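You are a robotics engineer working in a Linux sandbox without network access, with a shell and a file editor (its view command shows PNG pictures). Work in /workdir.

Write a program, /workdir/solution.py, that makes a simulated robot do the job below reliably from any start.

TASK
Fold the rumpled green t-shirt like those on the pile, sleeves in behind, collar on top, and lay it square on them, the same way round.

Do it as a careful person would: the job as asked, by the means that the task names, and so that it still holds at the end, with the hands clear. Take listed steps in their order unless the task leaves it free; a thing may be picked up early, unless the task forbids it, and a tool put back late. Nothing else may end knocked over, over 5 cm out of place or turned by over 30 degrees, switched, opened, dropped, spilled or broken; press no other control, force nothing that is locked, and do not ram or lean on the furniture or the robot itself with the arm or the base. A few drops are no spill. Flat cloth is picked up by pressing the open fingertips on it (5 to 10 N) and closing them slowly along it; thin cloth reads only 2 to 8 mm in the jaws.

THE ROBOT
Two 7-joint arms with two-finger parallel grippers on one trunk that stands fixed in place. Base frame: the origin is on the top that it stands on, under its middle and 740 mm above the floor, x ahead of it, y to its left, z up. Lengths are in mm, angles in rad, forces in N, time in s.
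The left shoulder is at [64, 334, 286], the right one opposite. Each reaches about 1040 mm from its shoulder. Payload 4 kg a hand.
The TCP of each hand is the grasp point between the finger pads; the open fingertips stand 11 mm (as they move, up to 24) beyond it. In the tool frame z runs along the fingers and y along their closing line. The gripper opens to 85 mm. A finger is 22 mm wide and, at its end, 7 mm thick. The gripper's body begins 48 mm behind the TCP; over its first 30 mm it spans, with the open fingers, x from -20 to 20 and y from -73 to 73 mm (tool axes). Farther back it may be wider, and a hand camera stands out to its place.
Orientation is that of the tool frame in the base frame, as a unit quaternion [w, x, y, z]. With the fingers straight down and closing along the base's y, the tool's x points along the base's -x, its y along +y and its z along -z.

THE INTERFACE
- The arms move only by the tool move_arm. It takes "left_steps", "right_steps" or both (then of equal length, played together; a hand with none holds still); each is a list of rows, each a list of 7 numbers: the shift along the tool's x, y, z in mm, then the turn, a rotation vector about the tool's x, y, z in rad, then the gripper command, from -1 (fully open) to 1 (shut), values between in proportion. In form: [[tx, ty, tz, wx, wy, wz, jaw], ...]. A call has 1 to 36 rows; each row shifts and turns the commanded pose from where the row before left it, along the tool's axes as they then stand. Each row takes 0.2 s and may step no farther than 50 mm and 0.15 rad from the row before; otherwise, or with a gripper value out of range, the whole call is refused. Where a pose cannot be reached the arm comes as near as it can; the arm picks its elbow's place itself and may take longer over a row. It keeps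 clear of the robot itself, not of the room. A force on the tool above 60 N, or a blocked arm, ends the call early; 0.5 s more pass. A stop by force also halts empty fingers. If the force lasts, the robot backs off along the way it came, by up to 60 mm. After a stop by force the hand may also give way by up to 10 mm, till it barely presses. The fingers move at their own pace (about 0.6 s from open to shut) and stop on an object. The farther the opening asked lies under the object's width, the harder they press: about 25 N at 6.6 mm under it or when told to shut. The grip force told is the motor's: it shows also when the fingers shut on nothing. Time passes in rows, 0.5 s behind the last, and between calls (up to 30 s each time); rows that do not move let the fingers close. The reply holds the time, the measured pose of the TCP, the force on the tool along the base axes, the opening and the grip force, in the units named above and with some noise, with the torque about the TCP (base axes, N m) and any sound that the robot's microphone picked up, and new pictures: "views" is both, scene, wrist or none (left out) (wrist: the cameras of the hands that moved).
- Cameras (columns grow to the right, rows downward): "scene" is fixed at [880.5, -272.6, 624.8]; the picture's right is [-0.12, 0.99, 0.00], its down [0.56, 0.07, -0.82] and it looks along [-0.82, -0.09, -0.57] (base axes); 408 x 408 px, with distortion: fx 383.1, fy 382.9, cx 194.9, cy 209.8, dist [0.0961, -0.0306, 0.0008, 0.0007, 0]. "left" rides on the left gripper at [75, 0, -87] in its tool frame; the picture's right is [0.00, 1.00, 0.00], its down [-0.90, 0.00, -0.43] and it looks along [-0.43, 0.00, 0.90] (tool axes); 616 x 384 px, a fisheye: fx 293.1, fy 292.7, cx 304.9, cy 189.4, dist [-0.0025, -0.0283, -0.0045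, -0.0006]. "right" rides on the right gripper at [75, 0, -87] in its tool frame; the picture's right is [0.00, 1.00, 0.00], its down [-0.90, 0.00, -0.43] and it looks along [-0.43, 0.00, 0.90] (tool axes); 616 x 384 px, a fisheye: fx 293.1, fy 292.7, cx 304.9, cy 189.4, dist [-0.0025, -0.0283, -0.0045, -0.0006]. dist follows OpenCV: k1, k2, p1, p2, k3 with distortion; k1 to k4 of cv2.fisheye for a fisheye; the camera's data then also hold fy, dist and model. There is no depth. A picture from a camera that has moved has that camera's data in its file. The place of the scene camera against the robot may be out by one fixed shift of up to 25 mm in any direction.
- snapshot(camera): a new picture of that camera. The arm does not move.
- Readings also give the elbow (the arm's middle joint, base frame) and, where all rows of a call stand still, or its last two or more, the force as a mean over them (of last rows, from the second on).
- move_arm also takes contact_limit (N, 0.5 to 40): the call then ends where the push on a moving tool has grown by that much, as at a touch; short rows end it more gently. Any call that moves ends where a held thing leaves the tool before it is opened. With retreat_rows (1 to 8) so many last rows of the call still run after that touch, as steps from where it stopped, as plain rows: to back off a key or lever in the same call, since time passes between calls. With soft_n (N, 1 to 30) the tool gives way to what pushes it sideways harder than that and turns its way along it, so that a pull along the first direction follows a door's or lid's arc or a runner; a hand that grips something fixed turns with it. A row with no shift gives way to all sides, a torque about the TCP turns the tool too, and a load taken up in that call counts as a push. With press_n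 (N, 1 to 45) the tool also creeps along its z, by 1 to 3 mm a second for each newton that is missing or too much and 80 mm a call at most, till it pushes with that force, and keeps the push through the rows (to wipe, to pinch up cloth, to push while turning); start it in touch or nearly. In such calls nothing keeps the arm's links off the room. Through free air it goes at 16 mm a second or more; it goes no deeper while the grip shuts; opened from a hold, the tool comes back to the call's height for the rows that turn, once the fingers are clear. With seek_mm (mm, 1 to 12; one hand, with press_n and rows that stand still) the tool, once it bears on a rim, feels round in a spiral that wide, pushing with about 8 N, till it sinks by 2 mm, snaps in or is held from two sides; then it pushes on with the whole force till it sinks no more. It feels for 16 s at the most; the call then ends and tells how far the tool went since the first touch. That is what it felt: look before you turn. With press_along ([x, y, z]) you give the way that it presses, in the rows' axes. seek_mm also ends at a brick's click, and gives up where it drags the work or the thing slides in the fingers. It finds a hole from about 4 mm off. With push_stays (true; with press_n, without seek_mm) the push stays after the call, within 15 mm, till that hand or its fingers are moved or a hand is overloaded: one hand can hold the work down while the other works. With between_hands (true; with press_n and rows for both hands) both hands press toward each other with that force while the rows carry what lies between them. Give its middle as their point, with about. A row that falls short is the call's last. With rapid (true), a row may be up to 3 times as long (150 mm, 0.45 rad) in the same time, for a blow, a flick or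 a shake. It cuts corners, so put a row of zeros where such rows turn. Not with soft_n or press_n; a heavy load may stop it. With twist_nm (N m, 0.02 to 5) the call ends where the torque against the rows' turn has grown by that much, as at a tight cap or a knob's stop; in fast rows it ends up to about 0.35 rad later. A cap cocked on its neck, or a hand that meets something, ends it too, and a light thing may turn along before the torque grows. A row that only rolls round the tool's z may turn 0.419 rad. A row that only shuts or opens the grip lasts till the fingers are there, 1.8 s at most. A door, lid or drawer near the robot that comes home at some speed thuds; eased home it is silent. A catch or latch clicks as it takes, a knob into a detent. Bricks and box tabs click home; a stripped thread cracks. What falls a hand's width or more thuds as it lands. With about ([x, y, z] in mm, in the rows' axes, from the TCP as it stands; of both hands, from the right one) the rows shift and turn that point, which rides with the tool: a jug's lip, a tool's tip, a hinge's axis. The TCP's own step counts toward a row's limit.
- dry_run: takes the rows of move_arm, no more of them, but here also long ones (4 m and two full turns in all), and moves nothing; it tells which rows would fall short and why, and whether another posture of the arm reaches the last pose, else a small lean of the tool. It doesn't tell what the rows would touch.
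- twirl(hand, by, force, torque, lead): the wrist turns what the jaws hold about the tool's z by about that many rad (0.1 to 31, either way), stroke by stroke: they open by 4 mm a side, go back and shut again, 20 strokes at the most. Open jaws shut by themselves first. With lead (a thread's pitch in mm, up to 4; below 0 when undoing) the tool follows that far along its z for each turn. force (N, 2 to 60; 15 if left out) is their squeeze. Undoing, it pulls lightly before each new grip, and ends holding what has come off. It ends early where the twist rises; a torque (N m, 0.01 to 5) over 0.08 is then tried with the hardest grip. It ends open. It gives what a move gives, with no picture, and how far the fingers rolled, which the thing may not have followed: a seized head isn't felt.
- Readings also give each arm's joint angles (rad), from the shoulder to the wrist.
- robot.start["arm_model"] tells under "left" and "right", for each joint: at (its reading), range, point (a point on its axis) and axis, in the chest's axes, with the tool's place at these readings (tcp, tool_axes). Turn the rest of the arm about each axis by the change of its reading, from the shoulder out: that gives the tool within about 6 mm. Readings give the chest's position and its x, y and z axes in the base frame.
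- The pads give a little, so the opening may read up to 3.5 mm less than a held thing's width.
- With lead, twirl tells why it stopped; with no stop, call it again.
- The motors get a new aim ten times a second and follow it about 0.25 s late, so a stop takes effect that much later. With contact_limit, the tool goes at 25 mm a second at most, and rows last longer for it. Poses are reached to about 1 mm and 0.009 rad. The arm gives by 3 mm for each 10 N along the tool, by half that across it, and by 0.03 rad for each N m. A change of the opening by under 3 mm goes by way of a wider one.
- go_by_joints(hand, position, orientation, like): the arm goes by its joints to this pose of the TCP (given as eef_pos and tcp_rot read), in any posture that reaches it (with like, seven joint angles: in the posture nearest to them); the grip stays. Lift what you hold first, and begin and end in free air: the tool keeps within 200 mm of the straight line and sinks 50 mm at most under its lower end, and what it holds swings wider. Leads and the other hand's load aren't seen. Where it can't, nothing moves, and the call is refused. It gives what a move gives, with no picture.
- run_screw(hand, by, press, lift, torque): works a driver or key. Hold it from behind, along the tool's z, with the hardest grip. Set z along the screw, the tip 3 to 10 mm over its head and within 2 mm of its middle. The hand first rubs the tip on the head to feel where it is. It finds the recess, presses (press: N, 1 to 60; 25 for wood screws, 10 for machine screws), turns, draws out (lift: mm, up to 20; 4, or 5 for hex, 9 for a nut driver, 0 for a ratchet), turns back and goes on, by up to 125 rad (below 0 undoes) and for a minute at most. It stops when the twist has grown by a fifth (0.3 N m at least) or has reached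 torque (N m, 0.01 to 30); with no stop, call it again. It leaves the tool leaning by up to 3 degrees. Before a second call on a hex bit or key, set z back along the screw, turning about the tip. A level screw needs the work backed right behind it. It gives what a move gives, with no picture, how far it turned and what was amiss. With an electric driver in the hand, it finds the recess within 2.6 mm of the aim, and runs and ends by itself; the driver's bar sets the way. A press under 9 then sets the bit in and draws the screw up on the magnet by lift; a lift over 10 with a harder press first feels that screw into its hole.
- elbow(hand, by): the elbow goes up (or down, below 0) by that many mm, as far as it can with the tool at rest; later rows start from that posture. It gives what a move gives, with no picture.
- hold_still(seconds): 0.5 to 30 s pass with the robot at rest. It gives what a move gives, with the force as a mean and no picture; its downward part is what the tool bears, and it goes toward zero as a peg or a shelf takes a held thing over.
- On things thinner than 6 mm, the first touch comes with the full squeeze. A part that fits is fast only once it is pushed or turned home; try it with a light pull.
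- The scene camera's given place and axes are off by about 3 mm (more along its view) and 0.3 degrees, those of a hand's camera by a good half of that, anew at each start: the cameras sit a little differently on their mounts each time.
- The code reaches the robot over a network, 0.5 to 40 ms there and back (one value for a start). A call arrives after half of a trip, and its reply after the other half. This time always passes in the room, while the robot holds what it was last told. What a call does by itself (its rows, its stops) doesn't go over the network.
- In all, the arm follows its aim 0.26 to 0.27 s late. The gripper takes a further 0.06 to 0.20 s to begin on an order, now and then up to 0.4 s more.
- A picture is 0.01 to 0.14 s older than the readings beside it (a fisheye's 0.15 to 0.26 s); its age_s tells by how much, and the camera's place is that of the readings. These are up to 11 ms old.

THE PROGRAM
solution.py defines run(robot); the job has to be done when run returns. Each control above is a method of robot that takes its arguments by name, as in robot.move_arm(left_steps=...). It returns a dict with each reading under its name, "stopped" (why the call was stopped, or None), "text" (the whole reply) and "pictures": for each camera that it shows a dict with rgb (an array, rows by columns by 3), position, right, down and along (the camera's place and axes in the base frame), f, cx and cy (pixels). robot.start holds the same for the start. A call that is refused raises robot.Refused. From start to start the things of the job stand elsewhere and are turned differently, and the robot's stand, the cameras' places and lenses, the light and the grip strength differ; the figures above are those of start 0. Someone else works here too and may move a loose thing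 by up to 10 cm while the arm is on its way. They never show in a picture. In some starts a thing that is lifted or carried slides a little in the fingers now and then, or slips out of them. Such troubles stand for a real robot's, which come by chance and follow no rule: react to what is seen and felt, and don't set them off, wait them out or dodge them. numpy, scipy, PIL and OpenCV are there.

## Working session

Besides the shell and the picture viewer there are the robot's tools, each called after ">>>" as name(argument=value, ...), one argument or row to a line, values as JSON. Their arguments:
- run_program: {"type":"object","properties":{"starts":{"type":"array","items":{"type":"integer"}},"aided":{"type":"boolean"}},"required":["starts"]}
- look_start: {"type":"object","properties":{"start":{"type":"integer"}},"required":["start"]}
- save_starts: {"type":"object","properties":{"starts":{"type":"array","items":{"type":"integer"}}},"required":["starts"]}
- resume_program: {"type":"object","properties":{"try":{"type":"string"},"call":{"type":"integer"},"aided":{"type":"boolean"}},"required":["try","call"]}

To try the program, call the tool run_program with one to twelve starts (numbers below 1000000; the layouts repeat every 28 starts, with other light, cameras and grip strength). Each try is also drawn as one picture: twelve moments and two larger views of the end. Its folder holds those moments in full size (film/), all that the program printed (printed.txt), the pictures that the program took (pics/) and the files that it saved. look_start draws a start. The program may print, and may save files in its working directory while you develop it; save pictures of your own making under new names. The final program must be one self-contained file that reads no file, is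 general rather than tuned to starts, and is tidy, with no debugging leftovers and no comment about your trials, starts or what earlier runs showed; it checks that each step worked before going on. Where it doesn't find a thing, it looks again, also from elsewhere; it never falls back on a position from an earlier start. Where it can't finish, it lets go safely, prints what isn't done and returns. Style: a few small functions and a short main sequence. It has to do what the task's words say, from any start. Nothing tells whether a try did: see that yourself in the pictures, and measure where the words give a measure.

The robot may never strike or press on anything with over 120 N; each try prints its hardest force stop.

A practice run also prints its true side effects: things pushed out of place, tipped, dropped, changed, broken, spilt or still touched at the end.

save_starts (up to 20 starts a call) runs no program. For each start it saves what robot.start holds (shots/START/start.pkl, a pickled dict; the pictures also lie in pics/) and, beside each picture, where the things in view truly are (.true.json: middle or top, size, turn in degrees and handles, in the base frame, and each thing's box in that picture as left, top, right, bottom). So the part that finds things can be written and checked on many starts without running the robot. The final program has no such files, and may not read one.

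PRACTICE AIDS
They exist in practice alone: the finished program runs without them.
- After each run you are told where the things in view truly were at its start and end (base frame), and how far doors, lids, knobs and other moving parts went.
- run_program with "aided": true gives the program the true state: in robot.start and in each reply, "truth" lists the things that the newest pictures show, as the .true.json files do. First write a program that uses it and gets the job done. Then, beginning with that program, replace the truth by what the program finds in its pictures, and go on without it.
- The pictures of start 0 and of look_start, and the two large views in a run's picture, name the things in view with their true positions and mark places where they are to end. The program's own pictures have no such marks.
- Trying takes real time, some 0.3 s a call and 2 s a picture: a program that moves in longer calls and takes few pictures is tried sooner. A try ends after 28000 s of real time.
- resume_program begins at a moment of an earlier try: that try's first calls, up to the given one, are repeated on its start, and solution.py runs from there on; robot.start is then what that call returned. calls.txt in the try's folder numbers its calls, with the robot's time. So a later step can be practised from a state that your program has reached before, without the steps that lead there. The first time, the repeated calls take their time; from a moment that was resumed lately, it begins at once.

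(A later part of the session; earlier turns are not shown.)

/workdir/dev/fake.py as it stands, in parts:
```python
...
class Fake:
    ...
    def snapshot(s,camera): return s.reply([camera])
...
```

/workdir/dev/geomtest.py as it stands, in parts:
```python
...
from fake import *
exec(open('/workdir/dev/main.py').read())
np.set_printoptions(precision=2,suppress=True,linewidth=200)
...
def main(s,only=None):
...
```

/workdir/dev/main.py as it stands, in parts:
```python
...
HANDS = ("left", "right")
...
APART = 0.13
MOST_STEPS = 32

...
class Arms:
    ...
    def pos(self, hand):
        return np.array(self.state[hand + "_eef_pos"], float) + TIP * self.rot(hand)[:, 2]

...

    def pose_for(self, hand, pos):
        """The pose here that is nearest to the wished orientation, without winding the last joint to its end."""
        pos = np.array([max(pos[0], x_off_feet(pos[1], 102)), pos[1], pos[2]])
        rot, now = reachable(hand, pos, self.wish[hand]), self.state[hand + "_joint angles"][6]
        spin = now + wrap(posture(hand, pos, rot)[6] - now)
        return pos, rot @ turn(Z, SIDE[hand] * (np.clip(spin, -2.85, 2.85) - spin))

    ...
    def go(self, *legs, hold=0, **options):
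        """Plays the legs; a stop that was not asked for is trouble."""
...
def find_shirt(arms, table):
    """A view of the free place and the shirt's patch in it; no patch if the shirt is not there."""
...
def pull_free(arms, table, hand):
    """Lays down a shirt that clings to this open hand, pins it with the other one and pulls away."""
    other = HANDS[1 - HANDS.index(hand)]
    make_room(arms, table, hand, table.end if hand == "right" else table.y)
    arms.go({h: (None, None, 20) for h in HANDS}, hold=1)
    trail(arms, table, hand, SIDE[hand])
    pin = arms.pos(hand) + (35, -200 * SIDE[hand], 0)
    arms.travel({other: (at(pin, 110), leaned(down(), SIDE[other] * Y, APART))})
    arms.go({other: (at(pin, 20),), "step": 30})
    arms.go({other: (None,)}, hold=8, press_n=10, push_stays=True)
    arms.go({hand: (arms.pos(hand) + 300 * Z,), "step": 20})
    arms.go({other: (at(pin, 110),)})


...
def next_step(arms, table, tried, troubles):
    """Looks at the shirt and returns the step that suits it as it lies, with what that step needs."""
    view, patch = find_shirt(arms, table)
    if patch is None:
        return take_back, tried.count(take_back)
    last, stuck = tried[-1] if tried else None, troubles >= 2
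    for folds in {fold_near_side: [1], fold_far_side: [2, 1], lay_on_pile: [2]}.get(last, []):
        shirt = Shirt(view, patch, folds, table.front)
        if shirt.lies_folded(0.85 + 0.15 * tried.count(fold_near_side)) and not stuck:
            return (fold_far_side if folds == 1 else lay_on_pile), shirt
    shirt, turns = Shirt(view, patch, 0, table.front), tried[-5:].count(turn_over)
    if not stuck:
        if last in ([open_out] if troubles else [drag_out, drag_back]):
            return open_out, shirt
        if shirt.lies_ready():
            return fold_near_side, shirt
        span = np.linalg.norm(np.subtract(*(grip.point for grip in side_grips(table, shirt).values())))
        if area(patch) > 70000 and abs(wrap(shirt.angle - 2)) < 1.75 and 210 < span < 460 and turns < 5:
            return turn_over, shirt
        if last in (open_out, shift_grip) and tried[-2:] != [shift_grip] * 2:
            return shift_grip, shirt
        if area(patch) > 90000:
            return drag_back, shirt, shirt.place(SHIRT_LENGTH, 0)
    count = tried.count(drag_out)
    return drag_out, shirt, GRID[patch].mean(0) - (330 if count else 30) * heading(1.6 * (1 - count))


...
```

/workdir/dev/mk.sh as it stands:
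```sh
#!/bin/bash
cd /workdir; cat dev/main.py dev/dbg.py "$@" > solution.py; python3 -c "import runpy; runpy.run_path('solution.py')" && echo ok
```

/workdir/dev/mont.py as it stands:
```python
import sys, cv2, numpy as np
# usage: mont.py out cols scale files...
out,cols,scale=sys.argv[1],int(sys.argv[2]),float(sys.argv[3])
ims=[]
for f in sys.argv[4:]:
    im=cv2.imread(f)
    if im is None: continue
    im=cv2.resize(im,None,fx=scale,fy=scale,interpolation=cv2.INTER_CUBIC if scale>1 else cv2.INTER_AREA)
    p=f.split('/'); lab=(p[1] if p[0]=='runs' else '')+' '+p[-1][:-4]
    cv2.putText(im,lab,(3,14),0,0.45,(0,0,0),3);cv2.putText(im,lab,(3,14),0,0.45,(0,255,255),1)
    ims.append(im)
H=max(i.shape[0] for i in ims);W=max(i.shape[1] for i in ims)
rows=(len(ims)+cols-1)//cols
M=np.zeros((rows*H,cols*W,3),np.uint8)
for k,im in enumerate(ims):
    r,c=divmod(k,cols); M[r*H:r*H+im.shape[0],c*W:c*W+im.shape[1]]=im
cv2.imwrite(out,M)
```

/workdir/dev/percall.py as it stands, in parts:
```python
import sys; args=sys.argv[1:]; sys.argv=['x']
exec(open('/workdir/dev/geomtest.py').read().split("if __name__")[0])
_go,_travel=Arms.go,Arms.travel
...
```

View /tmp/m1.png

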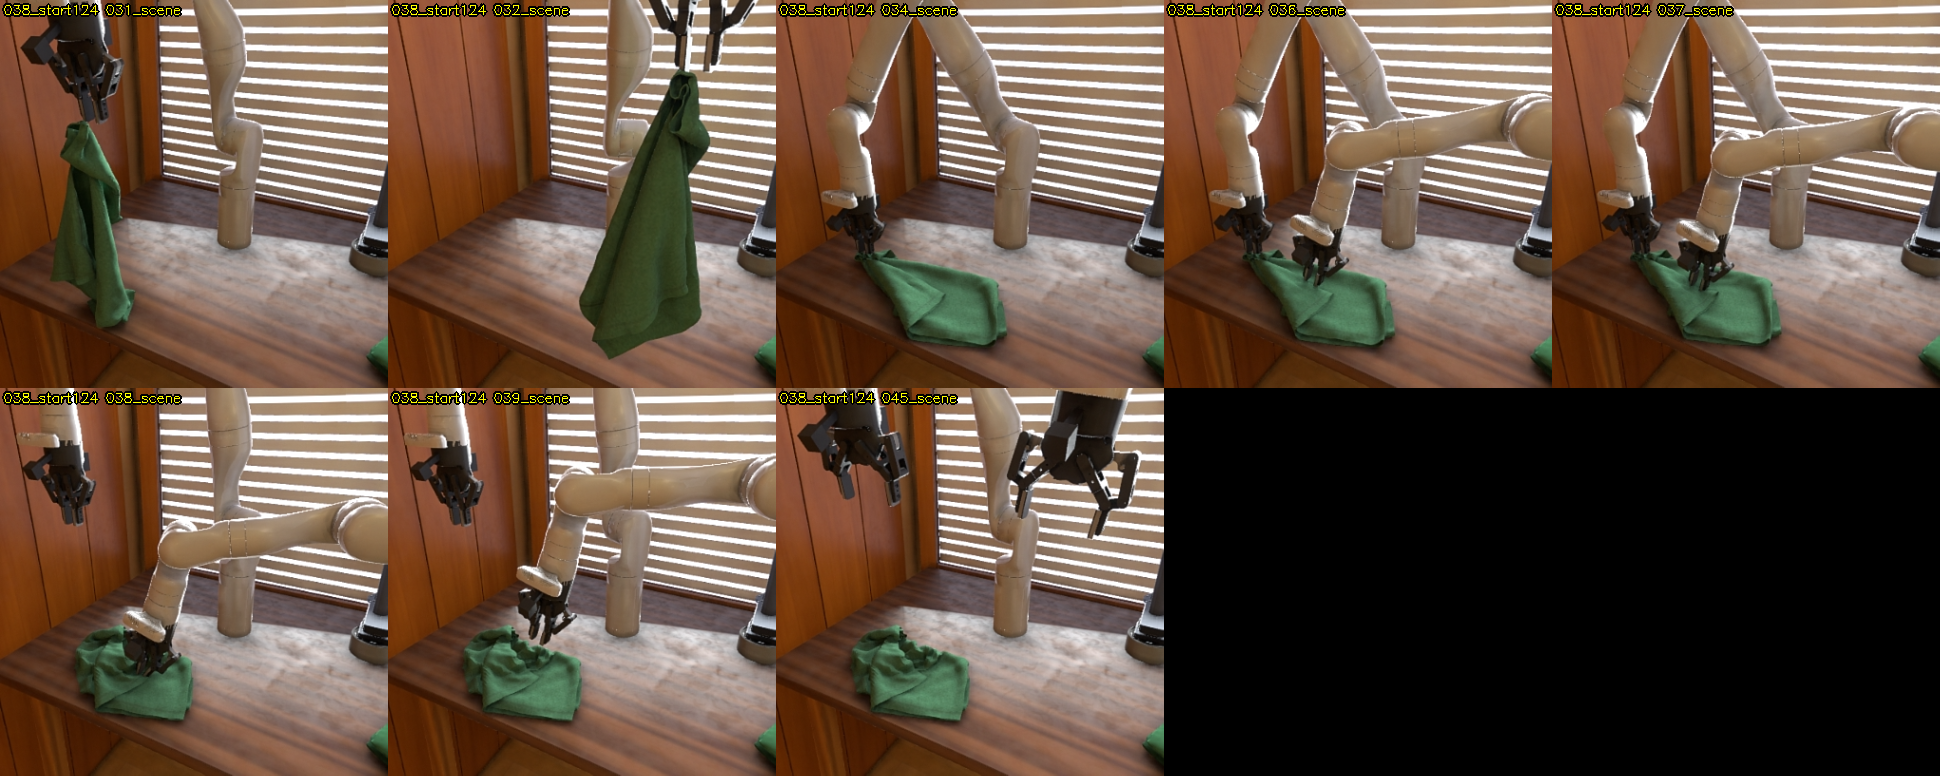

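```bash
cd /workdir; python3 - <<'E'
import re,glob,numpy as np
out=[]
for f in sorted(glob.glob('runs/03[345]_*/moves.txt')):
    z={'l':[],'r':[]}
    for line in open(f):
        for h,w,F in re.findall(r' ([lr]) \[[^\]]* 42\d\] w([\d.]+) F\[([^\]]*)\]',line):
            if float(w)>15: z[h].append(float(F.split()[2]))
    out+=[(np.mean(v),len(v)) for v in z.values()]
m=np.array(out); print('bias per run+hand: mean %.2f sd %.2f min %.2f, n~%d'%(m[:,0].mean(),m[:,0].std(),m[:,0].min(),np.median(m[:,1])))
s=open('dev/main.py').read()
def rep(a,b):
    global s
    assert s.count(a)==1,(a,s.count(a))
    s=s.replace(a,b)
rep('''    def pose_for(self, hand, pos):''','''    def laden(self):
        """The hands that bear a weight as they stand still; a first hint is checked by weighing for longer."""
        hands = [h for h in HANDS if self.state[h + "_mean force"][2] < -0.3]
        if hands:
            self.state = self.robot.hold_still(seconds=4)
        return [h for h in hands if self.state[h + "_mean force"][2] < -0.45]

    def pose_for(self, hand, pos):''')
rep('''    view, patch = find_shirt(arms, table)
    if patch is None:''','''    view, patch = find_shirt(arms, table)
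    laden = arms.laden()
    if laden:
        return pull_free, laden[0]
    if patch is None:''')
rep('''    arms.go({hand: (arms.pos(hand) + 300 * Z,), "step": 20})
''','''    arms.go({hand: (arms.pos(hand) + 300 * Z,), "step": 20}, contact_limit=15)
''')
rep("MOST_STEPS = 32","MOST_STEPS = 45")
open('dev/main.py','w').write(s)
E
cat > dev/t_snag.py <<'E'

_pull_free = pull_free
def pull_free(arms, table, hand):
    _pull_free(arms, table, hand)
    for c in ("scene", "right"): arms.robot.snapshot(camera=c)
MOST_STEPS = 14
E
dev/mk.sh dev/t_snag.py; cat dev/gt.sh; sed -n 1,80p dev/geomtest.py
```

```text
bias per run+hand: mean -0.00 sd 0.08 min -0.19, n~26
ok
#!/bin/bash
cd /workdir; (python3 dev/geomtest.py $1 $(seq 0 13) > /tmp/g1.txt & python3 dev/geomtest.py $1 $(seq 14 27) > /tmp/g2.txt; wait; cat /tmp/g1.txt /tmp/g2.txt | grep -v survey | cut -c1-150 | awk '/^[0-9]/{h=$0; gsub(/ /,"",h); h=$1" "$2$3$4; next}{print h, $0}')
# runs the motion functions on the Fake robot with ideal shirts, for all layouts; reports clearances
import sys,glob,json,pickle; sys.path.insert(0,'/workdir/dev')
from fake import *
exec(open('/workdir/dev/main.py').read())
np.set_printoptions(precision=2,suppress=True,linewidth=200)
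FRONT={4:387,24:437,26:437}
WALL={**{s:-470 for s in range(28)},**{s:-420 for s in (1,4,15,21,24,26)},10:-570,0:-670,13:-670,**{s:-770 for s in (6,8,12,16,17,20,25)}}
def truth(s):
    T={}
    for f in glob.glob(f'/workdir/shots/{s}/pics/*.true.json'):
        for t in json.load(open(f))['things']: T[(t['name'],round(t['centre'][2]/20) if 'fold' in t['name'] else 0)]=t
    return T
PILES={1:(310,429,10),2:(327,453,11),3:(307,368,-25),4:(135,515,21),5:(286,414,10),6:(222,158,10),7:(315,450,-8),8:(226,149,5),9:(288,501,19),10:(292,341,-24),11:(334,398,6),12:(283,143,-27),13:(260,132,-4),14:(280,446,28),15:(295,402,4),16:(255,128,14),17:(340,76,-6),18:(279,445,-1),19:(292,473,11),20:(237,117,-24),21:(238,542,-15),22:(305,362,-21),23:(292,416,-10),24:(231,522,28),25:(236,87,-22),26:(168,536,-18),27:(288,416,32),0:(257,152,11)}
def poly(points):
    m=np.zeros(GRID.shape[:2],np.uint8); cv2.fillPoly(m,[np.rint((np.array(points)-CORNER)/CELL)[:,::-1].astype(np.int32)],1); return m>0
class V: print_on=staticmethod(lambda p:np.zeros((0,2)))
_Shirt=Shirt
def Shirt(v,p,f,front=999): return _Shirt(v,p,f,front)
def segd(a,b,c,d):
    t=np.linspace(0,1,14)[:,None]; return np.linalg.norm((a+t*(b-a))[:,None]-(c+t*(d-c))[None],axis=-1).min()
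def body(h,q):
    x,R,P,_=ARM[h].fk(q); w=x-310*R[:,2]
    return dict(base=(SHOULDER[h]*(1,1,0),SHOULDER[h]),up=(SHOULDER[h],P[3]),fore=(P[3],w),hand=(w,x-70*R[:,2])),x+R@(75,0,-87),x+R@(-45,0,-100),x,R,w,P[3]
def report(name,F,i0,wall):
    tr=F.trace[i0:]; aa=(1e9,''); cam=1e9; wl=(1e9,''); pole=1e9; jm=0; own=1e9
    for t in tr:
        L,Rr=body('left',t['left']),body('right',t['right'])
        for k,a in L[0].items():
            for m,b in Rr[0].items(): aa=min(aa,(segd(*a,*b),k+'-'+m))
        for A,B in ((L,Rr),(Rr,L)):
            cam=min(cam,np.linalg.norm(A[1]-B[2])-40,np.linalg.norm(A[1]-B[1])-50,segd(A[1],A[1],*B[0]['hand'])-65)
            for k in ('fore','hand'): pole=min(pole,segd(*A[0][k],np.zeros(3),np.array([0,0,900.])))
            own=min(own,segd(*A[0]['hand'],*A[0]['base']),segd(A[1],A[1],*A[0]['base'])+20)
        wl=min(wl,(Rr[5][1]-50-wall,'wr'),(Rr[6][1]-55-wall,'el'),(Rr[1][1]-25-wall,'ca'),(Rr[3][1]-40-wall,'tc'))
    ex=min(body('left',t['left'])[6][0] for t in tr); q=np.array([[t[h] for h in HANDS] for t in tr])
    print('  %-15s n%3d arm %4.0f %-10s cam %4.0f wall %4.0f %s pole %4.0f own %4.0f ex %4.0f q6 %.2f L q3 %.1f q7 %.1f..%.1f  R q3 %.1f q7 %.1f..%.1f'%(name,len(tr),aa[0],aa[1],cam,*wl,pole,own,ex,abs(q[:,:,5]).max(),abs(q[:,0,2]).max(),q[:,0,6].min(),q[:,0,6].max(),abs(q[:,1,2]).max(),q[:,1,6].min(),q[:,1,6].max()))
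def shirt_at(folds,x,y,a=0):
    return Shirt(V,poly(np.array([x,y])+outline(folds)@axes(np.pi/2+a)),folds)
_Table=Table
PILES.update({4:(143,523,21),21:(242,550,-15),24:(241,527,28),26:(170,540,-14),10:(294,345,-22),14:(284,450,28),25:(241,87,-18)})
def main(s,only=None):
    global Table,lies_square
    S=pickle.load(open(f'/workdir/shots/{s}/start.pkl','rb'))
    F=Fake({h:S[h+'_joint angles'] for h in HANDS}); mv=F.move_arm
    def move(**kw):
        if 'contact_limit' in kw: kw={k:v[:1] if k.endswith('steps') else v for k,v in kw.items()}
        return mv(**kw)
    F.move_arm=move; A=Arms(F)
    x,y,a=PILES[s]; d=axes(np.radians(a)); pile=Packet(np.array([x,y],float),-d[0],None,poly((x,y)+np.array([(110,94),(110,-94),(-110,-94),(-110,94)])@d),None)
    T=_Table.__new__(_Table); T.front,T.wall=FRONT.get(s,487),WALL[s]; T.near=max(T.front-350,75.); T.set_pile(pile); T.follow_pile=lambda p:True
    def Table(p): pass
    def lies_square(arms,table): return look_at_pile(arms,table)
    print(s,PILES[s],T.front,T.wall,T.y)
    heap=[t for (n,_),t in truth(s).items() if 'fold' not in n][0]['centre']
    fy=max(min(T.y,-160),T.wall+310)
    lx=max(T.front-312,95); rx=max(lx+10,160); sk=(rx-lx-10)/390
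    steps=[('survey',lambda:survey(A)),
      ('drag_out',lambda:drag_out(A,T,Shirt(V,poly(np.array(heap[:2])+[(100,-50),(70,70),(-80,108),(-60,-90)]),0),np.array(heap[:2])-(0,30))),
      ('drag_back',lambda:drag_back(A,T,Shirt(V,poly(np.array([T.front-180,T.end+20])+[(20,0),(150,-280),(80,-460),(-50,-280),(-20,0)]),0),(T.front-180,T.end))),
      ('open_out',lambda:open_out(A,T,Shirt(V,poly(np.array([T.front-180,max(T.end-550,T.wall+150)-25])+[(20,0),(150,280),(80,480),(-50,280),(-20,0)]),0))),
      ('shift',lambda:shift_grip(A,T,Shirt(V,poly(np.array([max(T.near,115),T.y if T.near>115 else 0])+[(-5,235),(25,245),(170,-120),(60,-240),(25,-235)]),0))),
      ('turn_over',lambda:turn_over(A,T,shirt_at(0,T.near+150,T.y-215))),
      ('near',lambda:fold_near_side(A,T,shirt_at(0,T.near+150,T.y-215))),
      ('far',lambda:fold_far_side(A,T,shirt_at(1,rx+66,fy-220+sk*90,sk))),
      ('pile',lambda:(lay_on_pile(A,T,shirt_at(2,rx+66,fy-220+sk*90,sk)),look_at_pile(A,T))),
      ('pat',lambda:(look_at_pile(A,T),make_room(A,T,'left',pile.middle[1]),pat_flat(A,pile,True))),
      ('back',lambda:(make_room(A,T,'left',T.y),pinch(A,{'left':Grip(pile.middle,Y[:2],60,0)},level=47),draw_out(A,T,'left')))]
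    for name,f in steps:
        if only and name not in only+['survey']: continue
        i0=len(F.trace)
        try:
            if name not in('survey','end'): look(A,T.y+150,T.y-150)
            f()
        except Trouble as e:
            print('   TROUBLE',name,A.state['text'].strip(),A.pos('left'),A.pos('right'),F.q); A.opening={h:85 for h in HANDS}
        report(name,F,i0,T.wall)
    return F
if __name__=='__main__':
    only=[a for a in sys.argv[1:] if not a.isdigit()]
    for s in map(int,[a for a in sys.argv[1:] if a.isdigit()]): main(s,only)
```

>>> resume_program(
  try="036_start124",
  call=19,
)

```text
start 124: the program ran to its end; ended at 795 s after 269 calls; force stops 0; side effects: none; picture: runs/039_start124/film.png
truly, at the start (base frame, mm): green t-shirt middle [280.0, -474.0, 26.0]; folded green t-shirt middle [276.0, 144.0, 31.0], turned 65.0 degrees; folded green t-shirt middle [267.0, 140.0, 10.0], turned 62.0 degrees
truly, at the end (base frame, mm): green t-shirt middle [276.0, 136.0, 54.0]; folded green t-shirt middle [276.0, 144.0, 31.0], turned 65.0 degrees; folded green t-shirt middle [267.0, 140.0, 10.0], turned 62.0 degrees
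[4] v01_pile [287.2 139.4] out -26.6 [195.  222.7] print [300.5 122.6] 4664
  pile followed to [286. 122.] [195.  207.5]
  -> pull_free[23] v02_shirt0 57k miss 13.1/23/19 ang 274 print 0  -> drag_out r(413,-290) w4.5
[35] v03_shirt0 57k miss 12.3/14/16 ang 113 print 0  -> open_out l(300,-86) w4.5 r(370,-482) w5.3
[47] v04_shirt0 69k miss 13.3/36/5 ang 226 print 0  -> shift_grip l(155,-84) w3.1 r(334,-259) w3.7
[59] v05_shirt0 93k miss 11.5/21/3 ang -1 print 0  -> shift_grip l(411,-233) w2.8 r(264,-385) w3.2
[71] v06_shirt0 106k miss 12.3/19/30 ang 75 print 684  -> turn_over l(377,-142) w2.9 r(401,-411) w4.2
[83] v07_shirt0 132k miss 9.1/4/14 ang 65 print 0  -> turn_over l(454,-232) w5.0 r(331,-520) w2.7
[95] v08_shirt0 126k miss 9.2/3/5 ang 84 print 2392  -> fold_near_side l(354,-102) w3.6 r(334,-469) w5.0
[107] v09_shirt1 113k miss 5.3/7/5 ang 92 print 0  -> fold_far_side l(442,-179) w2.9 r(377,-478) w3.0
[117] v10_shirt2 75k miss 5.4/5/3 ang 90 print 0  -> lay_on_pile[120] v11_pile [285.4 139.9] out -24.9 [177.9 213. ] print [300.4 120.3] 4552
 w [4.9, 3.9] l(176,-126) w4.9 r(322,-126) w3.9
[151] v12_pile [280.5 155.5] out -16.3 [199.9 251.7] print [290.9 147.9] 4460
  -> take_back l(285,140) w9.9
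  pile followed to [286.7 123.8] [195.3 208.2]
[176] v13_shirt0 25k miss 13.7/17/8 ang 129 print 0  -> drag_out r(228,-47) w5.2
[188] v14_shirt0 52k miss 11.4/8/6 ang 91 print 0  -> open_out l(303,-83) w5.8 r(433,-417) w3.6
[200] v15_shirt0 78k miss 13.5/25/8 ang 175 print 0  -> shift_grip l(292,-117) w6.5 r(346,-369) w2.4
[213] v16_shirt0 133k miss 9.2/5/21 ang 74 print 4312  -> fold_near_side l(431,-132) w3.7 r(366,-474) w3.6
[225] v17_shirt1 109k miss 5.2/4/7 ang 90 print 0  -> fold_far_side l(442,-166) w2.9 r(364,-470) w3.3
[235] v18_shirt2 74k miss 5.2/3/4 ang 95 print 0  -> lay_on_pile[238] v19_pile [284.9 139.7] out -25.5 [178.3 213.2] print [300.3 120.6] 4556
 w [8.7, 5.9] l(138,-125) w8.7 r(284,-113) w5.9
[269] v20_pile [279.6 136.1] out -24.8 [192.1 228. ] print [291.6 130.4] 3956
Done: the shirt lies folded on the pile.
```

```bash
cd /workdir; cp dev/main_036.py solution.py; r=runs/039_start124; cut -c1-170 $r/moves.txt | sed -n 7,24p; python3 dev/mont.py /tmp/m1.png 4 0.62 $r/v02*.png $r/v08*.png $r/v09*.png $r/v10*.png $r/v12*.png $r/v17*.png $r/v18*.png $r/v20*.png
python3 - <<'E'
s=open('/workdir/dev/geomtest.py').read()
s=s.replace("      ('back',lambda:","      ('freeL',lambda:pull_free(A,T,'left')),('freeR',lambda:pull_free(A,T,'right')),\n      ('back',lambda:")
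s=s.replace("if 'contact_limit' in kw:","if kw.get('contact_limit',99)<10:")
open('/workdir/dev/geomtest.py','w').write(s)
E
timeout 560 dev/gt.sh "freeL freeR" | cut -c1-135
```

```text
7 move_ 2 rt5 t70.9  l [ 440 -134  424] w85.4 F[-1.6  0.2  0.3] q[ 0.8  0.7 -0.   0.5 -0.1  1.8 -0.9] e[249 133 606] r [ 443 -438  424] w85.0 F[-0.8  0.3  0. ] q[-0.2  0.
8 hold_ 0 rt13 t75.7  
9 go_by 0 rt10 t78.9  l [462 209 424] w85.4 F[-0.2  0.5 -0.6] q[ 0.3  0.3 -0.   1.2  0.   1.7  0. ] e[167 305 692]
10 move_ 2 rt5 t80.6  l [462 209 424] w19.4 F[0.5 0.7 0.2] q[ 0.3  0.3 -0.   1.2  0.   1.7  0. ] e[167 305 692] r [ 443 -438  423] w20.0 F[-0.1  0.6 -0.9] q[-0.2  0.3  0.
11 move_ 10 rt13 t84.0  r [ 447 -112  521] w20.0 F[ 0.   0.  -0.1] q[ 0.4  0.3 -0.2  0.8  0.1  1.9 -0.5] e[ 171 -287  692]
12 go_by 0 rt9 t85.9  r [ 406 -109  524] w20.0 F[ 0.   0.7 -0.4] q[ 0.6  0.2 -0.   0.9  0.   1.9 -0.6] e[ 138 -288  696]
13 move_ 16 rt27 t89.8  r [ 307 -620   42] w20.0 F[-0.3  0.8 -0.3] q[-0.6  0.6  0.4  2.1 -0.4  0.5  1.3] e[ 260 -475  626]
14 go_by 0 rt32 t94.1  l [ 340 -413  133] w19.4 F[ 0.5  0.  -0.2] q[ 1.2  1.2  0.   0.4 -0.1  1.3 -1.2] e[208 -32 434]
15 move_ 4 rt9 t95.4  l [ 342 -414   44] w19.4 F[0.  0.1 1. ] q[ 1.2  1.3  0.   0.3 -0.1  1.2 -1.2] e[216 -51 379]
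16 move_ 9 rt17 t97.8  l [ 343 -420   32] w19.9 F[-0.2  3.2 10.3] q[ 1.2  1.4  0.   0.3 -0.1  1.2 -1.2] e[218 -52 362]
17 move_ 15 rt96 t110.3  r [ 308 -618  338] w20.0 F[-0.4 -0.1 -0.3] q[-0.4  0.2  0.5  1.6 -0.1  1.4  1. ] e[ 128 -366  700]
18 move_ 3 rt7 t111.6  l [ 345 -410  120] w19.4 F[ 0.2 -0.4  0.1] q[ 1.2  1.2  0.   0.3 -0.1  1.3 -1.2] e[215 -36 420]
21 go_by 0 rt1 t114.0  l [ 440 -134  424] w19.4 F[0.2 0.8 0.2] q[ 0.8  0.7 -0.   0.5 -0.1  1.9 -0.9] e[250 133 607]
22 go_by 0 rt1 t116.9  r [ 443 -437  424] w20.0 F[ 0.2 -0.2 -0.3] q[-0.2  0.3  0.   1.1  0.   1.8  0.3] e[ 177 -364  687]
23 move_ 2 rt2 t118.4  l [ 440 -135  424] w85.0 F[-0.4  0.6 -0.3] q[ 0.8  0.7 -0.   0.5 -0.1  1.9 -0.9] e[250 130 604] r [ 443 -437  424] w85.1 F[-0.5  1.  -0.1] q[-0.2  
24 go_by 0 rt2 t122.2  l [462 209 423] w85.0 F[-0.5  0.2 -0.5] q[ 0.3  0.3 -0.   1.2  0.   1.7 -0. ] e[165 304 689]
25 go_by 0 rt2 t126.1  r [ 426 -269  134] w85.1 F[-0.6 -0.3  0. ] q[ 0.2  0.4  0.   2.   0.1  0.8 -0.8] e[ 233 -293  666]
26 move_ 3 rt3 t127.4  r [ 425 -268   31] w44.4 F[-0.7  0.2 -0.1] q[ 0.2  0.6  0.   2.   0.1  0.5 -0.9] e[ 310 -274  623]
0 (257,152,11)   freeL           n 93 arm  215 hand-hand  cam  151 wall  100 wr pole  225 own  287 ex  140 q6 1.88 L q3 0.0 q7 -1.0..-0
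0 (257,152,11)   freeR           n 99 arm  210 fore-up    cam  151 wall  100 wr pole  218 own  280 ex  140 q6 1.90 L q3 0.0 q7 -1.1..0.
1 (310,429,10)   freeL           n 94 arm  215 hand-hand  cam  151 wall   41 el pole  269 own  266 ex   24 q6 1.88 L q3 0.1 q7 -0.8..-0
1 (310,429,10)   freeR           n101 arm  214 hand-hand  cam  152 wall    8 el pole  240 own  255 ex   24 q6 1.89 L q3 0.1 q7 -0.8..0.
2 (327,453,11)   freeL           n 94 arm  215 hand-hand  cam  151 wall   81 el pole  269 own  266 ex   24 q6 1.88 L q3 0.1 q7 -0.8..-0
2 (327,453,11)   freeR           n102 arm  214 hand-hand  cam  152 wall   61 el pole  240 own  249 ex   24 q6 1.89 L q3 0.1 q7 -0.9..0.
3 (307,368,-25)   freeL           n 93 arm  215 hand-hand  cam  151 wall   81 el pole  269 own  302 ex   57 q6 1.89 L q3 0.0 q7 -0.8..-
3 (307,368,-25)   freeR           n 99 arm  214 hand-hand  cam  152 wall   62 el pole  243 own  249 ex   57 q6 1.88 L q3 0.0 q7 -0.9..0
4 (143,523,21)   freeL           n 94 arm  213 hand-hand  cam  153 wall   41 el pole  219 own  187 ex  -43 q6 1.88 L q3 0.2 q7 -1.0..-0
4 (143,523,21)   freeR           n100 arm  213 hand-hand  cam  152 wall  -48 el pole  201 own  170 ex  -43 q6 1.90 L q3 0.0 q7 -1.0..0.
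5 (286,414,10)   freeL           n 94 arm  215 hand-hand  cam  151 wall   81 el pole  269 own  269 ex   27 q6 1.88 L q3 0.1 q7 -0.8..-0
5 (286,414,10)   freeR           n102 arm  214 hand-hand  cam  152 wall   62 el pole  241 own  249 ex   27 q6 1.88 L q3 0.1 q7 -0.9..0.
6 (222,158,10)   freeL           n 93 arm  215 hand-hand  cam  151 wall  146 wr pole  227 own  288 ex  138 q6 1.86 L q3 0.0 q7 -1.0..-0
6 (222,158,10)   freeR           n100 arm  184 fore-up    cam  153 wall  136 wr pole  221 own  288 ex  138 q6 1.90 L q3 0.0 q7 -1.2..0.
7 (315,450,-8)   freeL           n 94 arm  215 hand-hand  cam  151 wall   81 el pole  269 own  266 ex   24 q6 1.88 L q3 0.1 q7 -0.8..-0
7 (315,450,-8)   freeR           n102 arm  214 hand-hand  cam  152 wall   61 el pole  240 own  249 ex   24 q6 1.89 L q3 0.1 q7 -0.9..0.
8 (226,149,5)   freeL           n 93 arm  215 hand-hand  cam  151 wall  146 wr pole  227 own  288 ex  138 q6 1.86 L q3 0.0 q7 -1.0..-0.
8 (226,149,5)   freeR           n100 arm  184 fore-up    cam  153 wall  136 wr pole  221 own  288 ex  138 q6 1.90 L q3 0.0 q7 -1.2..0.0
9 (288,501,19)   freeL           n 94 arm  215 hand-hand  cam  151 wall   81 el pole  269 own  266 ex   24 q6 1.88 L q3 0.1 q7 -0.8..-0
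9 (288,501,19)   freeR           n102 arm  214 hand-hand  cam  152 wall   61 el pole  240 own  249 ex   24 q6 1.89 L q3 0.1 q7 -0.9..0.
10 (294,345,-22)   freeL           n 93 arm  215 hand-hand  cam  151 wall  116 wr pole  264 own  314 ex   67 q6 1.90 L q3 0.0 q7 -0.9..
10 (294,345,-22)   freeR           n100 arm  214 hand-hand  cam  152 wall  106 wr pole  226 own  260 ex   67 q6 1.90 L q3 0.0 q7 -1.0..
11 (334,398,6)   freeL           n 94 arm  215 hand-hand  cam  151 wall   81 el pole  269 own  273 ex   30 q6 1.88 L q3 0.1 q7 -0.8..-0
11 (334,398,6)   freeR           n102 arm  214 hand-hand  cam  152 wall   62 el pole  243 own  249 ex   30 q6 1.88 L q3 0.1 q7 -0.9..0.
12 (283,143,-27)   freeL           n 93 arm  215 hand-hand  cam  151 wall  110 wr pole  220 own  283 ex  149 q6 1.86 L q3 0.0 q7 -1.1..
12 (283,143,-27)   freeR           n100 arm  178 fore-up    cam  162 wall  100 wr pole  216 own  284 ex  149 q6 1.90 L q3 0.0 q7 -1.2..
13 (260,132,-4)   freeL           n 93 arm  215 hand-hand  cam  151 wall  100 wr pole  223 own  285 ex  143 q6 1.85 L q3 0.0 q7 -1.0..-
13 (260,132,-4)   freeR           n 99 arm  211 fore-up    cam  151 wall  100 wr pole  218 own  281 ex  143 q6 1.90 L q3 0.0 q7 -1.1..0
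14 (284,450,28)   freeL           n 94 arm  215 hand-hand  cam  151 wall   81 el pole  269 own  266 ex   24 q6 1.88 L q3 0.1 q7 -0.8..-
14 (284,450,28)   freeR           n102 arm  214 hand-hand  cam  152 wall   61 el pole  240 own  249 ex   24 q6 1.89 L q3 0.1 q7 -0.9..0
15 (295,402,4)   freeL           n 94 arm  215 hand-hand  cam  151 wall   41 el pole  269 own  270 ex   28 q6 1.88 L q3 0.1 q7 -0.8..-0
15 (295,402,4)   freeR           n101 arm  214 hand-hand  cam  152 wall    8 el pole  242 own  255 ex   28 q6 1.88 L q3 0.1 q7 -0.8..0.
16 (255,128,14)   freeL           n 93 arm  215 hand-hand  cam  151 wall  110 wr pole  220 own  283 ex  149 q6 1.86 L q3 0.0 q7 -1.1..-
16 (255,128,14)   freeR           n100 arm  178 fore-up    cam  162 wall  100 wr pole  216 own  284 ex  149 q6 1.90 L q3 0.0 q7 -1.2..0
17 (340,76,-6)   freeL           n 93 arm  215 hand-hand  cam  151 wall  100 wr pole  213 own  282 ex  159 q6 1.84 L q3 0.0 q7 -1.1..-0
17 (340,76,-6)   freeR           n 99 arm  179 fore-up    cam  162 wall  100 wr pole  216 own  282 ex  159 q6 1.89 L q3 0.0 q7 -1.2..0.
18 (279,445,-1)   freeL           n 94 arm  215 hand-hand  cam  151 wall   81 el pole  269 own  266 ex   24 q6 1.88 L q3 0.1 q7 -0.8..-
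18 (279,445,-1)   freeR           n102 arm  214 hand-hand  cam  152 wall   61 el pole  240 own  249 ex   24 q6 1.89 L q3 0.1 q7 -0.9..0
19 (292,473,11)   freeL           n 94 arm  215 hand-hand  cam  151 wall   81 el pole  269 own  266 ex   24 q6 1.88 L q3 0.1 q7 -0.8..-
19 (292,473,11)   freeR           n102 arm  214 hand-hand  cam  152 wall   61 el pole  240 own  249 ex   24 q6 1.89 L q3 0.1 q7 -0.9..0
20 (237,117,-24)   freeL           n 93 arm  215 hand-hand  cam  151 wall  100 wr pole  216 own  282 ex  155 q6 1.84 L q3 0.0 q7 -1.1..
20 (237,117,-24)   freeR           n100 arm  179 fore-up    cam  162 wall  100 wr pole  216 own  282 ex  155 q6 1.89 L q3 0.0 q7 -1.2..
21 (242,550,-15)   freeL           n 94 arm  215 hand-hand  cam  151 wall   41 el pole  269 own  266 ex   24 q6 1.88 L q3 0.1 q7 -0.8..
21 (242,550,-15)   freeR           n101 arm  214 hand-hand  cam  152 wall    8 el pole  240 own  255 ex   24 q6 1.89 L q3 0.1 q7 -0.8..
22 (305,362,-21)   freeL           n 93 arm  215 hand-hand  cam  151 wall   81 el pole  268 own  303 ex   58 q6 1.89 L q3 0.0 q7 -0.8..
22 (305,362,-21)   freeR           n 99 arm  214 hand-hand  cam  152 wall   62 el pole  243 own  249 ex   58 q6 1.88 L q3 0.0 q7 -0.9..
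23 (292,416,-10)   freeL           n 94 arm  215 hand-hand  cam  151 wall   81 el pole  269 own  269 ex   26 q6 1.88 L q3 0.1 q7 -0.8..
23 (292,416,-10)   freeR           n102 arm  214 hand-hand  cam  152 wall   62 el pole  241 own  249 ex   26 q6 1.88 L q3 0.1 q7 -0.9..
24 (241,527,28)   freeL           n 93 arm  210 hand-hand  cam  153 wall   41 el pole  248 own  226 ex  -13 q6 1.89 L q3 0.1 q7 -0.9..-
24 (241,527,28)   freeR           n100 arm  210 hand-hand  cam  154 wall  -19 el pole  222 own  212 ex  -13 q6 1.90 L q3 0.1 q7 -0.9..0
25 (241,87,-18)   freeL           n 92 arm  215 hand-hand  cam  151 wall  100 wr pole  212 own  282 ex  161 q6 1.84 L q3 0.1 q7 -1.1..-
25 (241,87,-18)   freeR           n 99 arm  180 fore-up    cam  162 wall  100 wr pole  216 own  282 ex  161 q6 1.89 L q3 0.0 q7 -1.2..0
26 (170,540,-14)   freeL           n 93 arm  210 hand-hand  cam  153 wall   41 el pole  248 own  226 ex  -13 q6 1.89 L q3 0.1 q7 -0.9..
26 (170,540,-14)   freeR           n100 arm  210 hand-hand  cam  154 wall  -19 el pole  222 own  212 ex  -13 q6 1.90 L q3 0.1 q7 -0.9..
27 (288,416,32)   freeL           n 94 arm  215 hand-hand  cam  151 wall   81 el pole  269 own  280 ex   38 q6 1.88 L q3 0.1 q7 -0.8..-
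27 (288,416,32)   freeR           n101 arm  214 hand-hand  cam  152 wall   62 el pole  243 own  249 ex   38 q6 1.88 L q3 0.1 q7 -0.9..0
```

View /tmp/m1.png

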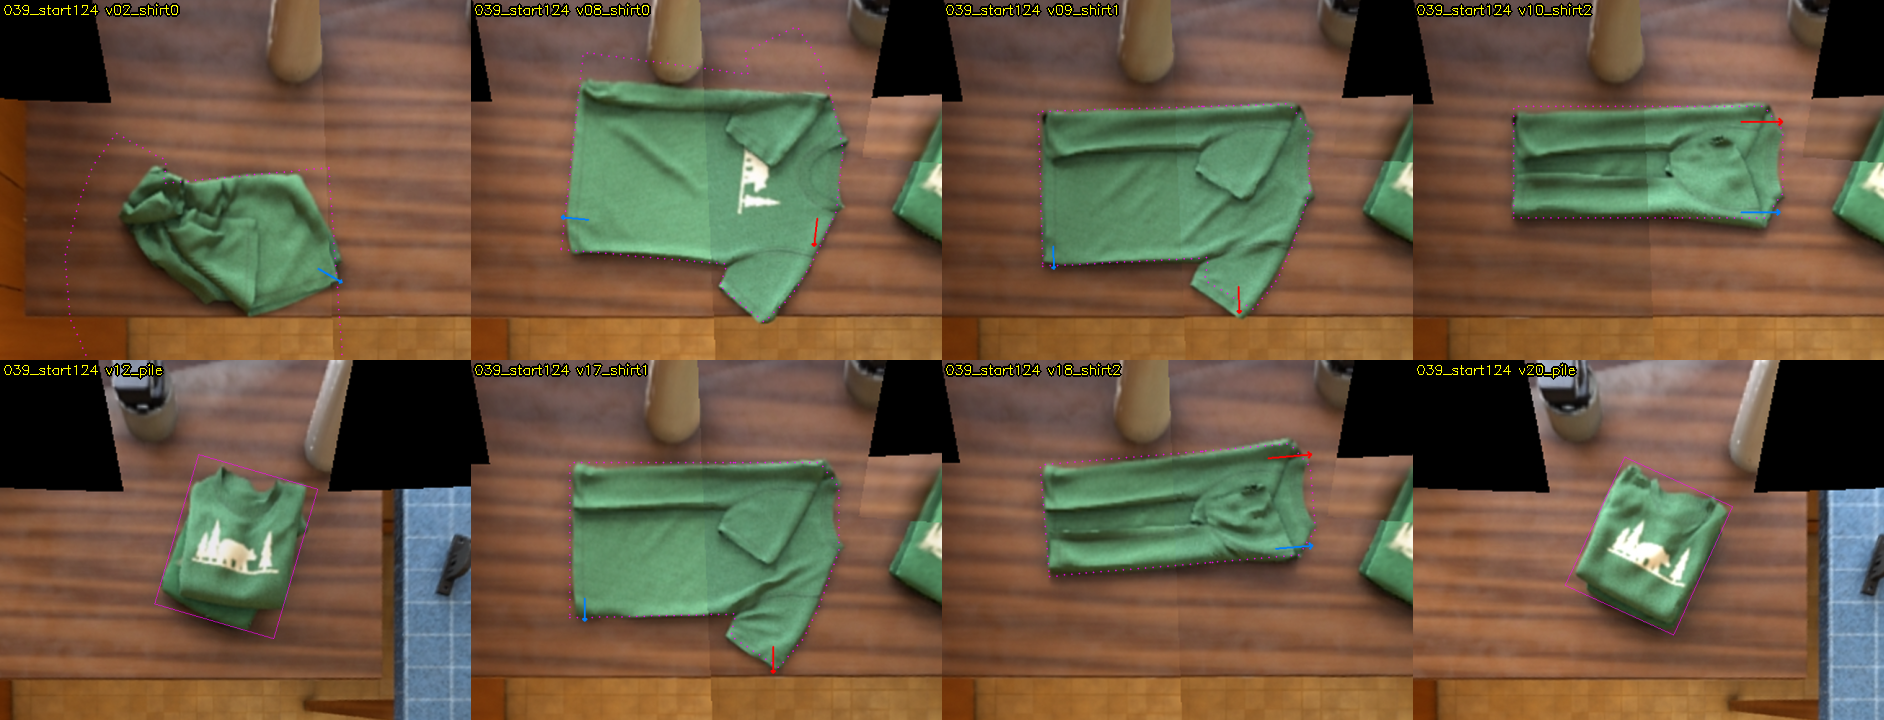

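```bash
cd /workdir; python3 - <<'E'
s=open('dev/main.py').read()
a='''    arms.go({hand: (arms.pos(hand) + 300 * Z,), "step": 20}, contact_limit=15)
'''
assert a in s
s=s.replace(a,'''    arms.go({hand: ((440, arms.pos(hand)[1], 280),), "step": 20}, contact_limit=15)
''')
open('dev/main.py','w').write(s)
E
python3 dev/geomtest.py freeL freeR 1 4 12 24 26 | grep -v survey | cut -c1-150
r=runs/039_start124; awk '$1>=120 && $1<=136' $r/moves.txt | sed 's/ q\[[^]]*\]//g; s/ e\[[^]]*\]//g' | cut -c1-200; ls $r/pics/*scene.png | xargs -n1 basename | tr '\n' ' '
```

```text
1 (310, 429, 10) 487 -420 -60.0
  freeL           n 94 arm  214 hand-hand  cam  151 wall   41 el pole  269 own  266 ex  107 q6 1.88 L q3 0.1 q7 -0.8..-0.1  R q3 0.0 q7 -0.7..-0.2
  freeR           n101 arm  214 hand-hand  cam  152 wall   54 el pole  240 own  258 ex  139 q6 1.89 L q3 0.1 q7 -0.8..0.0  R q3 0.2 q7 -1.0..-0.1
4 (143, 523, 21) 387 -420 -60.0
  freeL           n 97 arm  213 hand-hand  cam  153 wall   41 el pole  219 own  203 ex   85 q6 1.88 L q3 0.3 q7 -1.0..-0.0  R q3 0.0 q7 -1.0..-0.2
  freeR           n103 arm  213 hand-hand  cam  152 wall   48 el pole  201 own  190 ex  139 q6 1.90 L q3 0.3 q7 -1.0..0.0  R q3 0.3 q7 -1.1..0.1
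12 (283, 143, -27) 487 -770 -290.0
  freeL           n 93 arm  214 hand-hand  cam  151 wall  110 wr pole  220 own  283 ex  162 q6 1.86 L q3 0.0 q7 -1.1..-0.1  R q3 0.1 q7 -0.4..0.6
  freeR           n100 arm  178 fore-up    cam  162 wall  100 wr pole  216 own  284 ex  165 q6 1.90 L q3 0.0 q7 -1.2..0.0  R q3 0.6 q7 -0.6..1.3
24 (241, 527, 28) 437 -420 -60.0
  freeL           n 95 arm  210 hand-hand  cam  153 wall   41 el pole  248 own  233 ex   95 q6 1.89 L q3 0.2 q7 -0.9..-0.1  R q3 0.0 q7 -0.8..-0.2
  freeR           n102 arm  210 hand-hand  cam  154 wall   57 el pole  222 own  222 ex  139 q6 1.90 L q3 0.2 q7 -0.9..0.0  R q3 0.2 q7 -1.0..-0.0
26 (170, 540, -14) 437 -420 -60.0
  freeL           n 95 arm  210 hand-hand  cam  153 wall   41 el pole  248 own  233 ex   95 q6 1.89 L q3 0.2 q7 -0.9..-0.1  R q3 0.0 q7 -0.8..-0.2
  freeR           n102 arm  210 hand-hand  cam  154 wall   57 el pole  222 own  222 ex  139 q6 1.90 L q3 0.2 q7 -0.9..0.0  R q3 0.2 q7 -1.0..-0.0
120 move_ 2 rt4 t407.6  l [443 122 424] w84.9 F[0.1 0.4 0.1] r [ 443 -178  424] w85.2 F[-0.2 -0.3  0.7]
121 go_by 0 rt3 t412.2  l [173 -90 134] w84.9 F[ 0.   1.2 -0.2]
122 go_by 0 rt4 t415.4  r [326 -92 133] w85.2 F[-0.1  0.   0.1]
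123 move_ 3 rt8 t416.6  l [172 -89  34] w66.5 F[-0.5 -0.6  0. ] r [328 -92  32] w62.5 F[-0.6 -0.8  0. ]
124 move_ 13 rt34 t419.8  l [ 174 -123   28] w4.9 F[1.9 1.2 7.2] r [ 327 -122   28] w3.9 F[0.9 1.6 7.9]
125 move_ 13 rt35 t423.1  l [285 -32 445] w4.4 F[-0.3 -0.6  0.4] r [416 -86 445] w3.8 F[ 0.4 -0.7 -0.5]
126 move_ 12 rt31 t426.3  l [340 196 464] w4.1 F[-1.6 -0.7  0.9] r [280  59 464] w3.8 F[-0.3  0.5 -0.2]
127 move_ 8 rt18 t428.5  l [253 236 459] w4.1 F[-0.6  0.5 -0.7] r [192 106 462] w3.8 F[ 1.2 -0.1 -0.2]
128 move_ 12 rt30 t431.4  l [437 150 258] w4.1 F[ 0.2 -0.7 -0.6] r [377  15 258] w3.8 F[0.1 0.9 0.1]
129 move_ 10 rt34 t434.0  l [268 229  88] w4.6 F[ 0.8 -2.6  1.5] r [204  96  88] w3.8 F[1.3 0.  1.2]
130 move_ 2 rt16 t435.4  l [268 229  87] w25.9 F[-0.2  0.2  0.7] r [204  96  88] w25.4 F[-0.3  0.7 -0.6]
131 move_ 3 rt14 t436.5  l [235 248  94] w25.9 F[ 0.2  0.  -0.1] r [171 110  92] w25.4 F[-1.4  0.4  0.8]
132 move_ 4 rt13 t437.9  l [317 208 195] w26.7 F[ 1.2 -0.5  0.3] r [255  77 194] w25.4 F[-0.2 -0.6  0.9]
133 go_by 0 rt5 t445.5  r [ 441 -180  424] w25.4 F[-0.5 -0.8 -0.4]
134 go_by 0 rt4 t452.4  l [267 148 196] w26.7 F[0.5 0.5 0.5]
135 move_ 2 rt1 t453.7  l [267 148 196] w85.2 F[ 0.6 -0.7  0.2]
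136 move_ 5 rt5 t455.3  l [212 171  73] w85.2 F[0.1 0.4 0.5]
052_scene.png 054_scene.png 082_scene.png 097_scene.png 111_scene.png 125_scene.png 139_scene.png 152_scene.png 164_scene.png 176_scene.png 177_scene.png 178_scene.png 179_scene.png 180_scene.png 181_scene.png 182_scene.png 183_scene.png 184_scene.png 185_scene.png 219_scene.png 251_scene.png 264_scene.png 278_scene.png 289_scene.png 300_scene.png 301_scene.png 302_scene.png 303_scene.png 304_scene.png 305_scene.png 306_scene.png 307_scene.png 308_scene.png 309_scene.png 
```

```bash
cd /workdir; r=runs/039_start124/pics; python3 dev/mont.py /tmp/m1.png 4 0.78 $r/178_left.png $r/179_left.png $r/180_left.png $r/181_left.png $r/178_right.png $r/179_right.png $r/180_right.png $r/181_right.png $r/302_left.png $r/303_left.png $r/304_left.png $r/305_left.png $r/182_left.png $r/185_left.png $r/306_left.png $r/309_left.png
```

```text
(no output)
```

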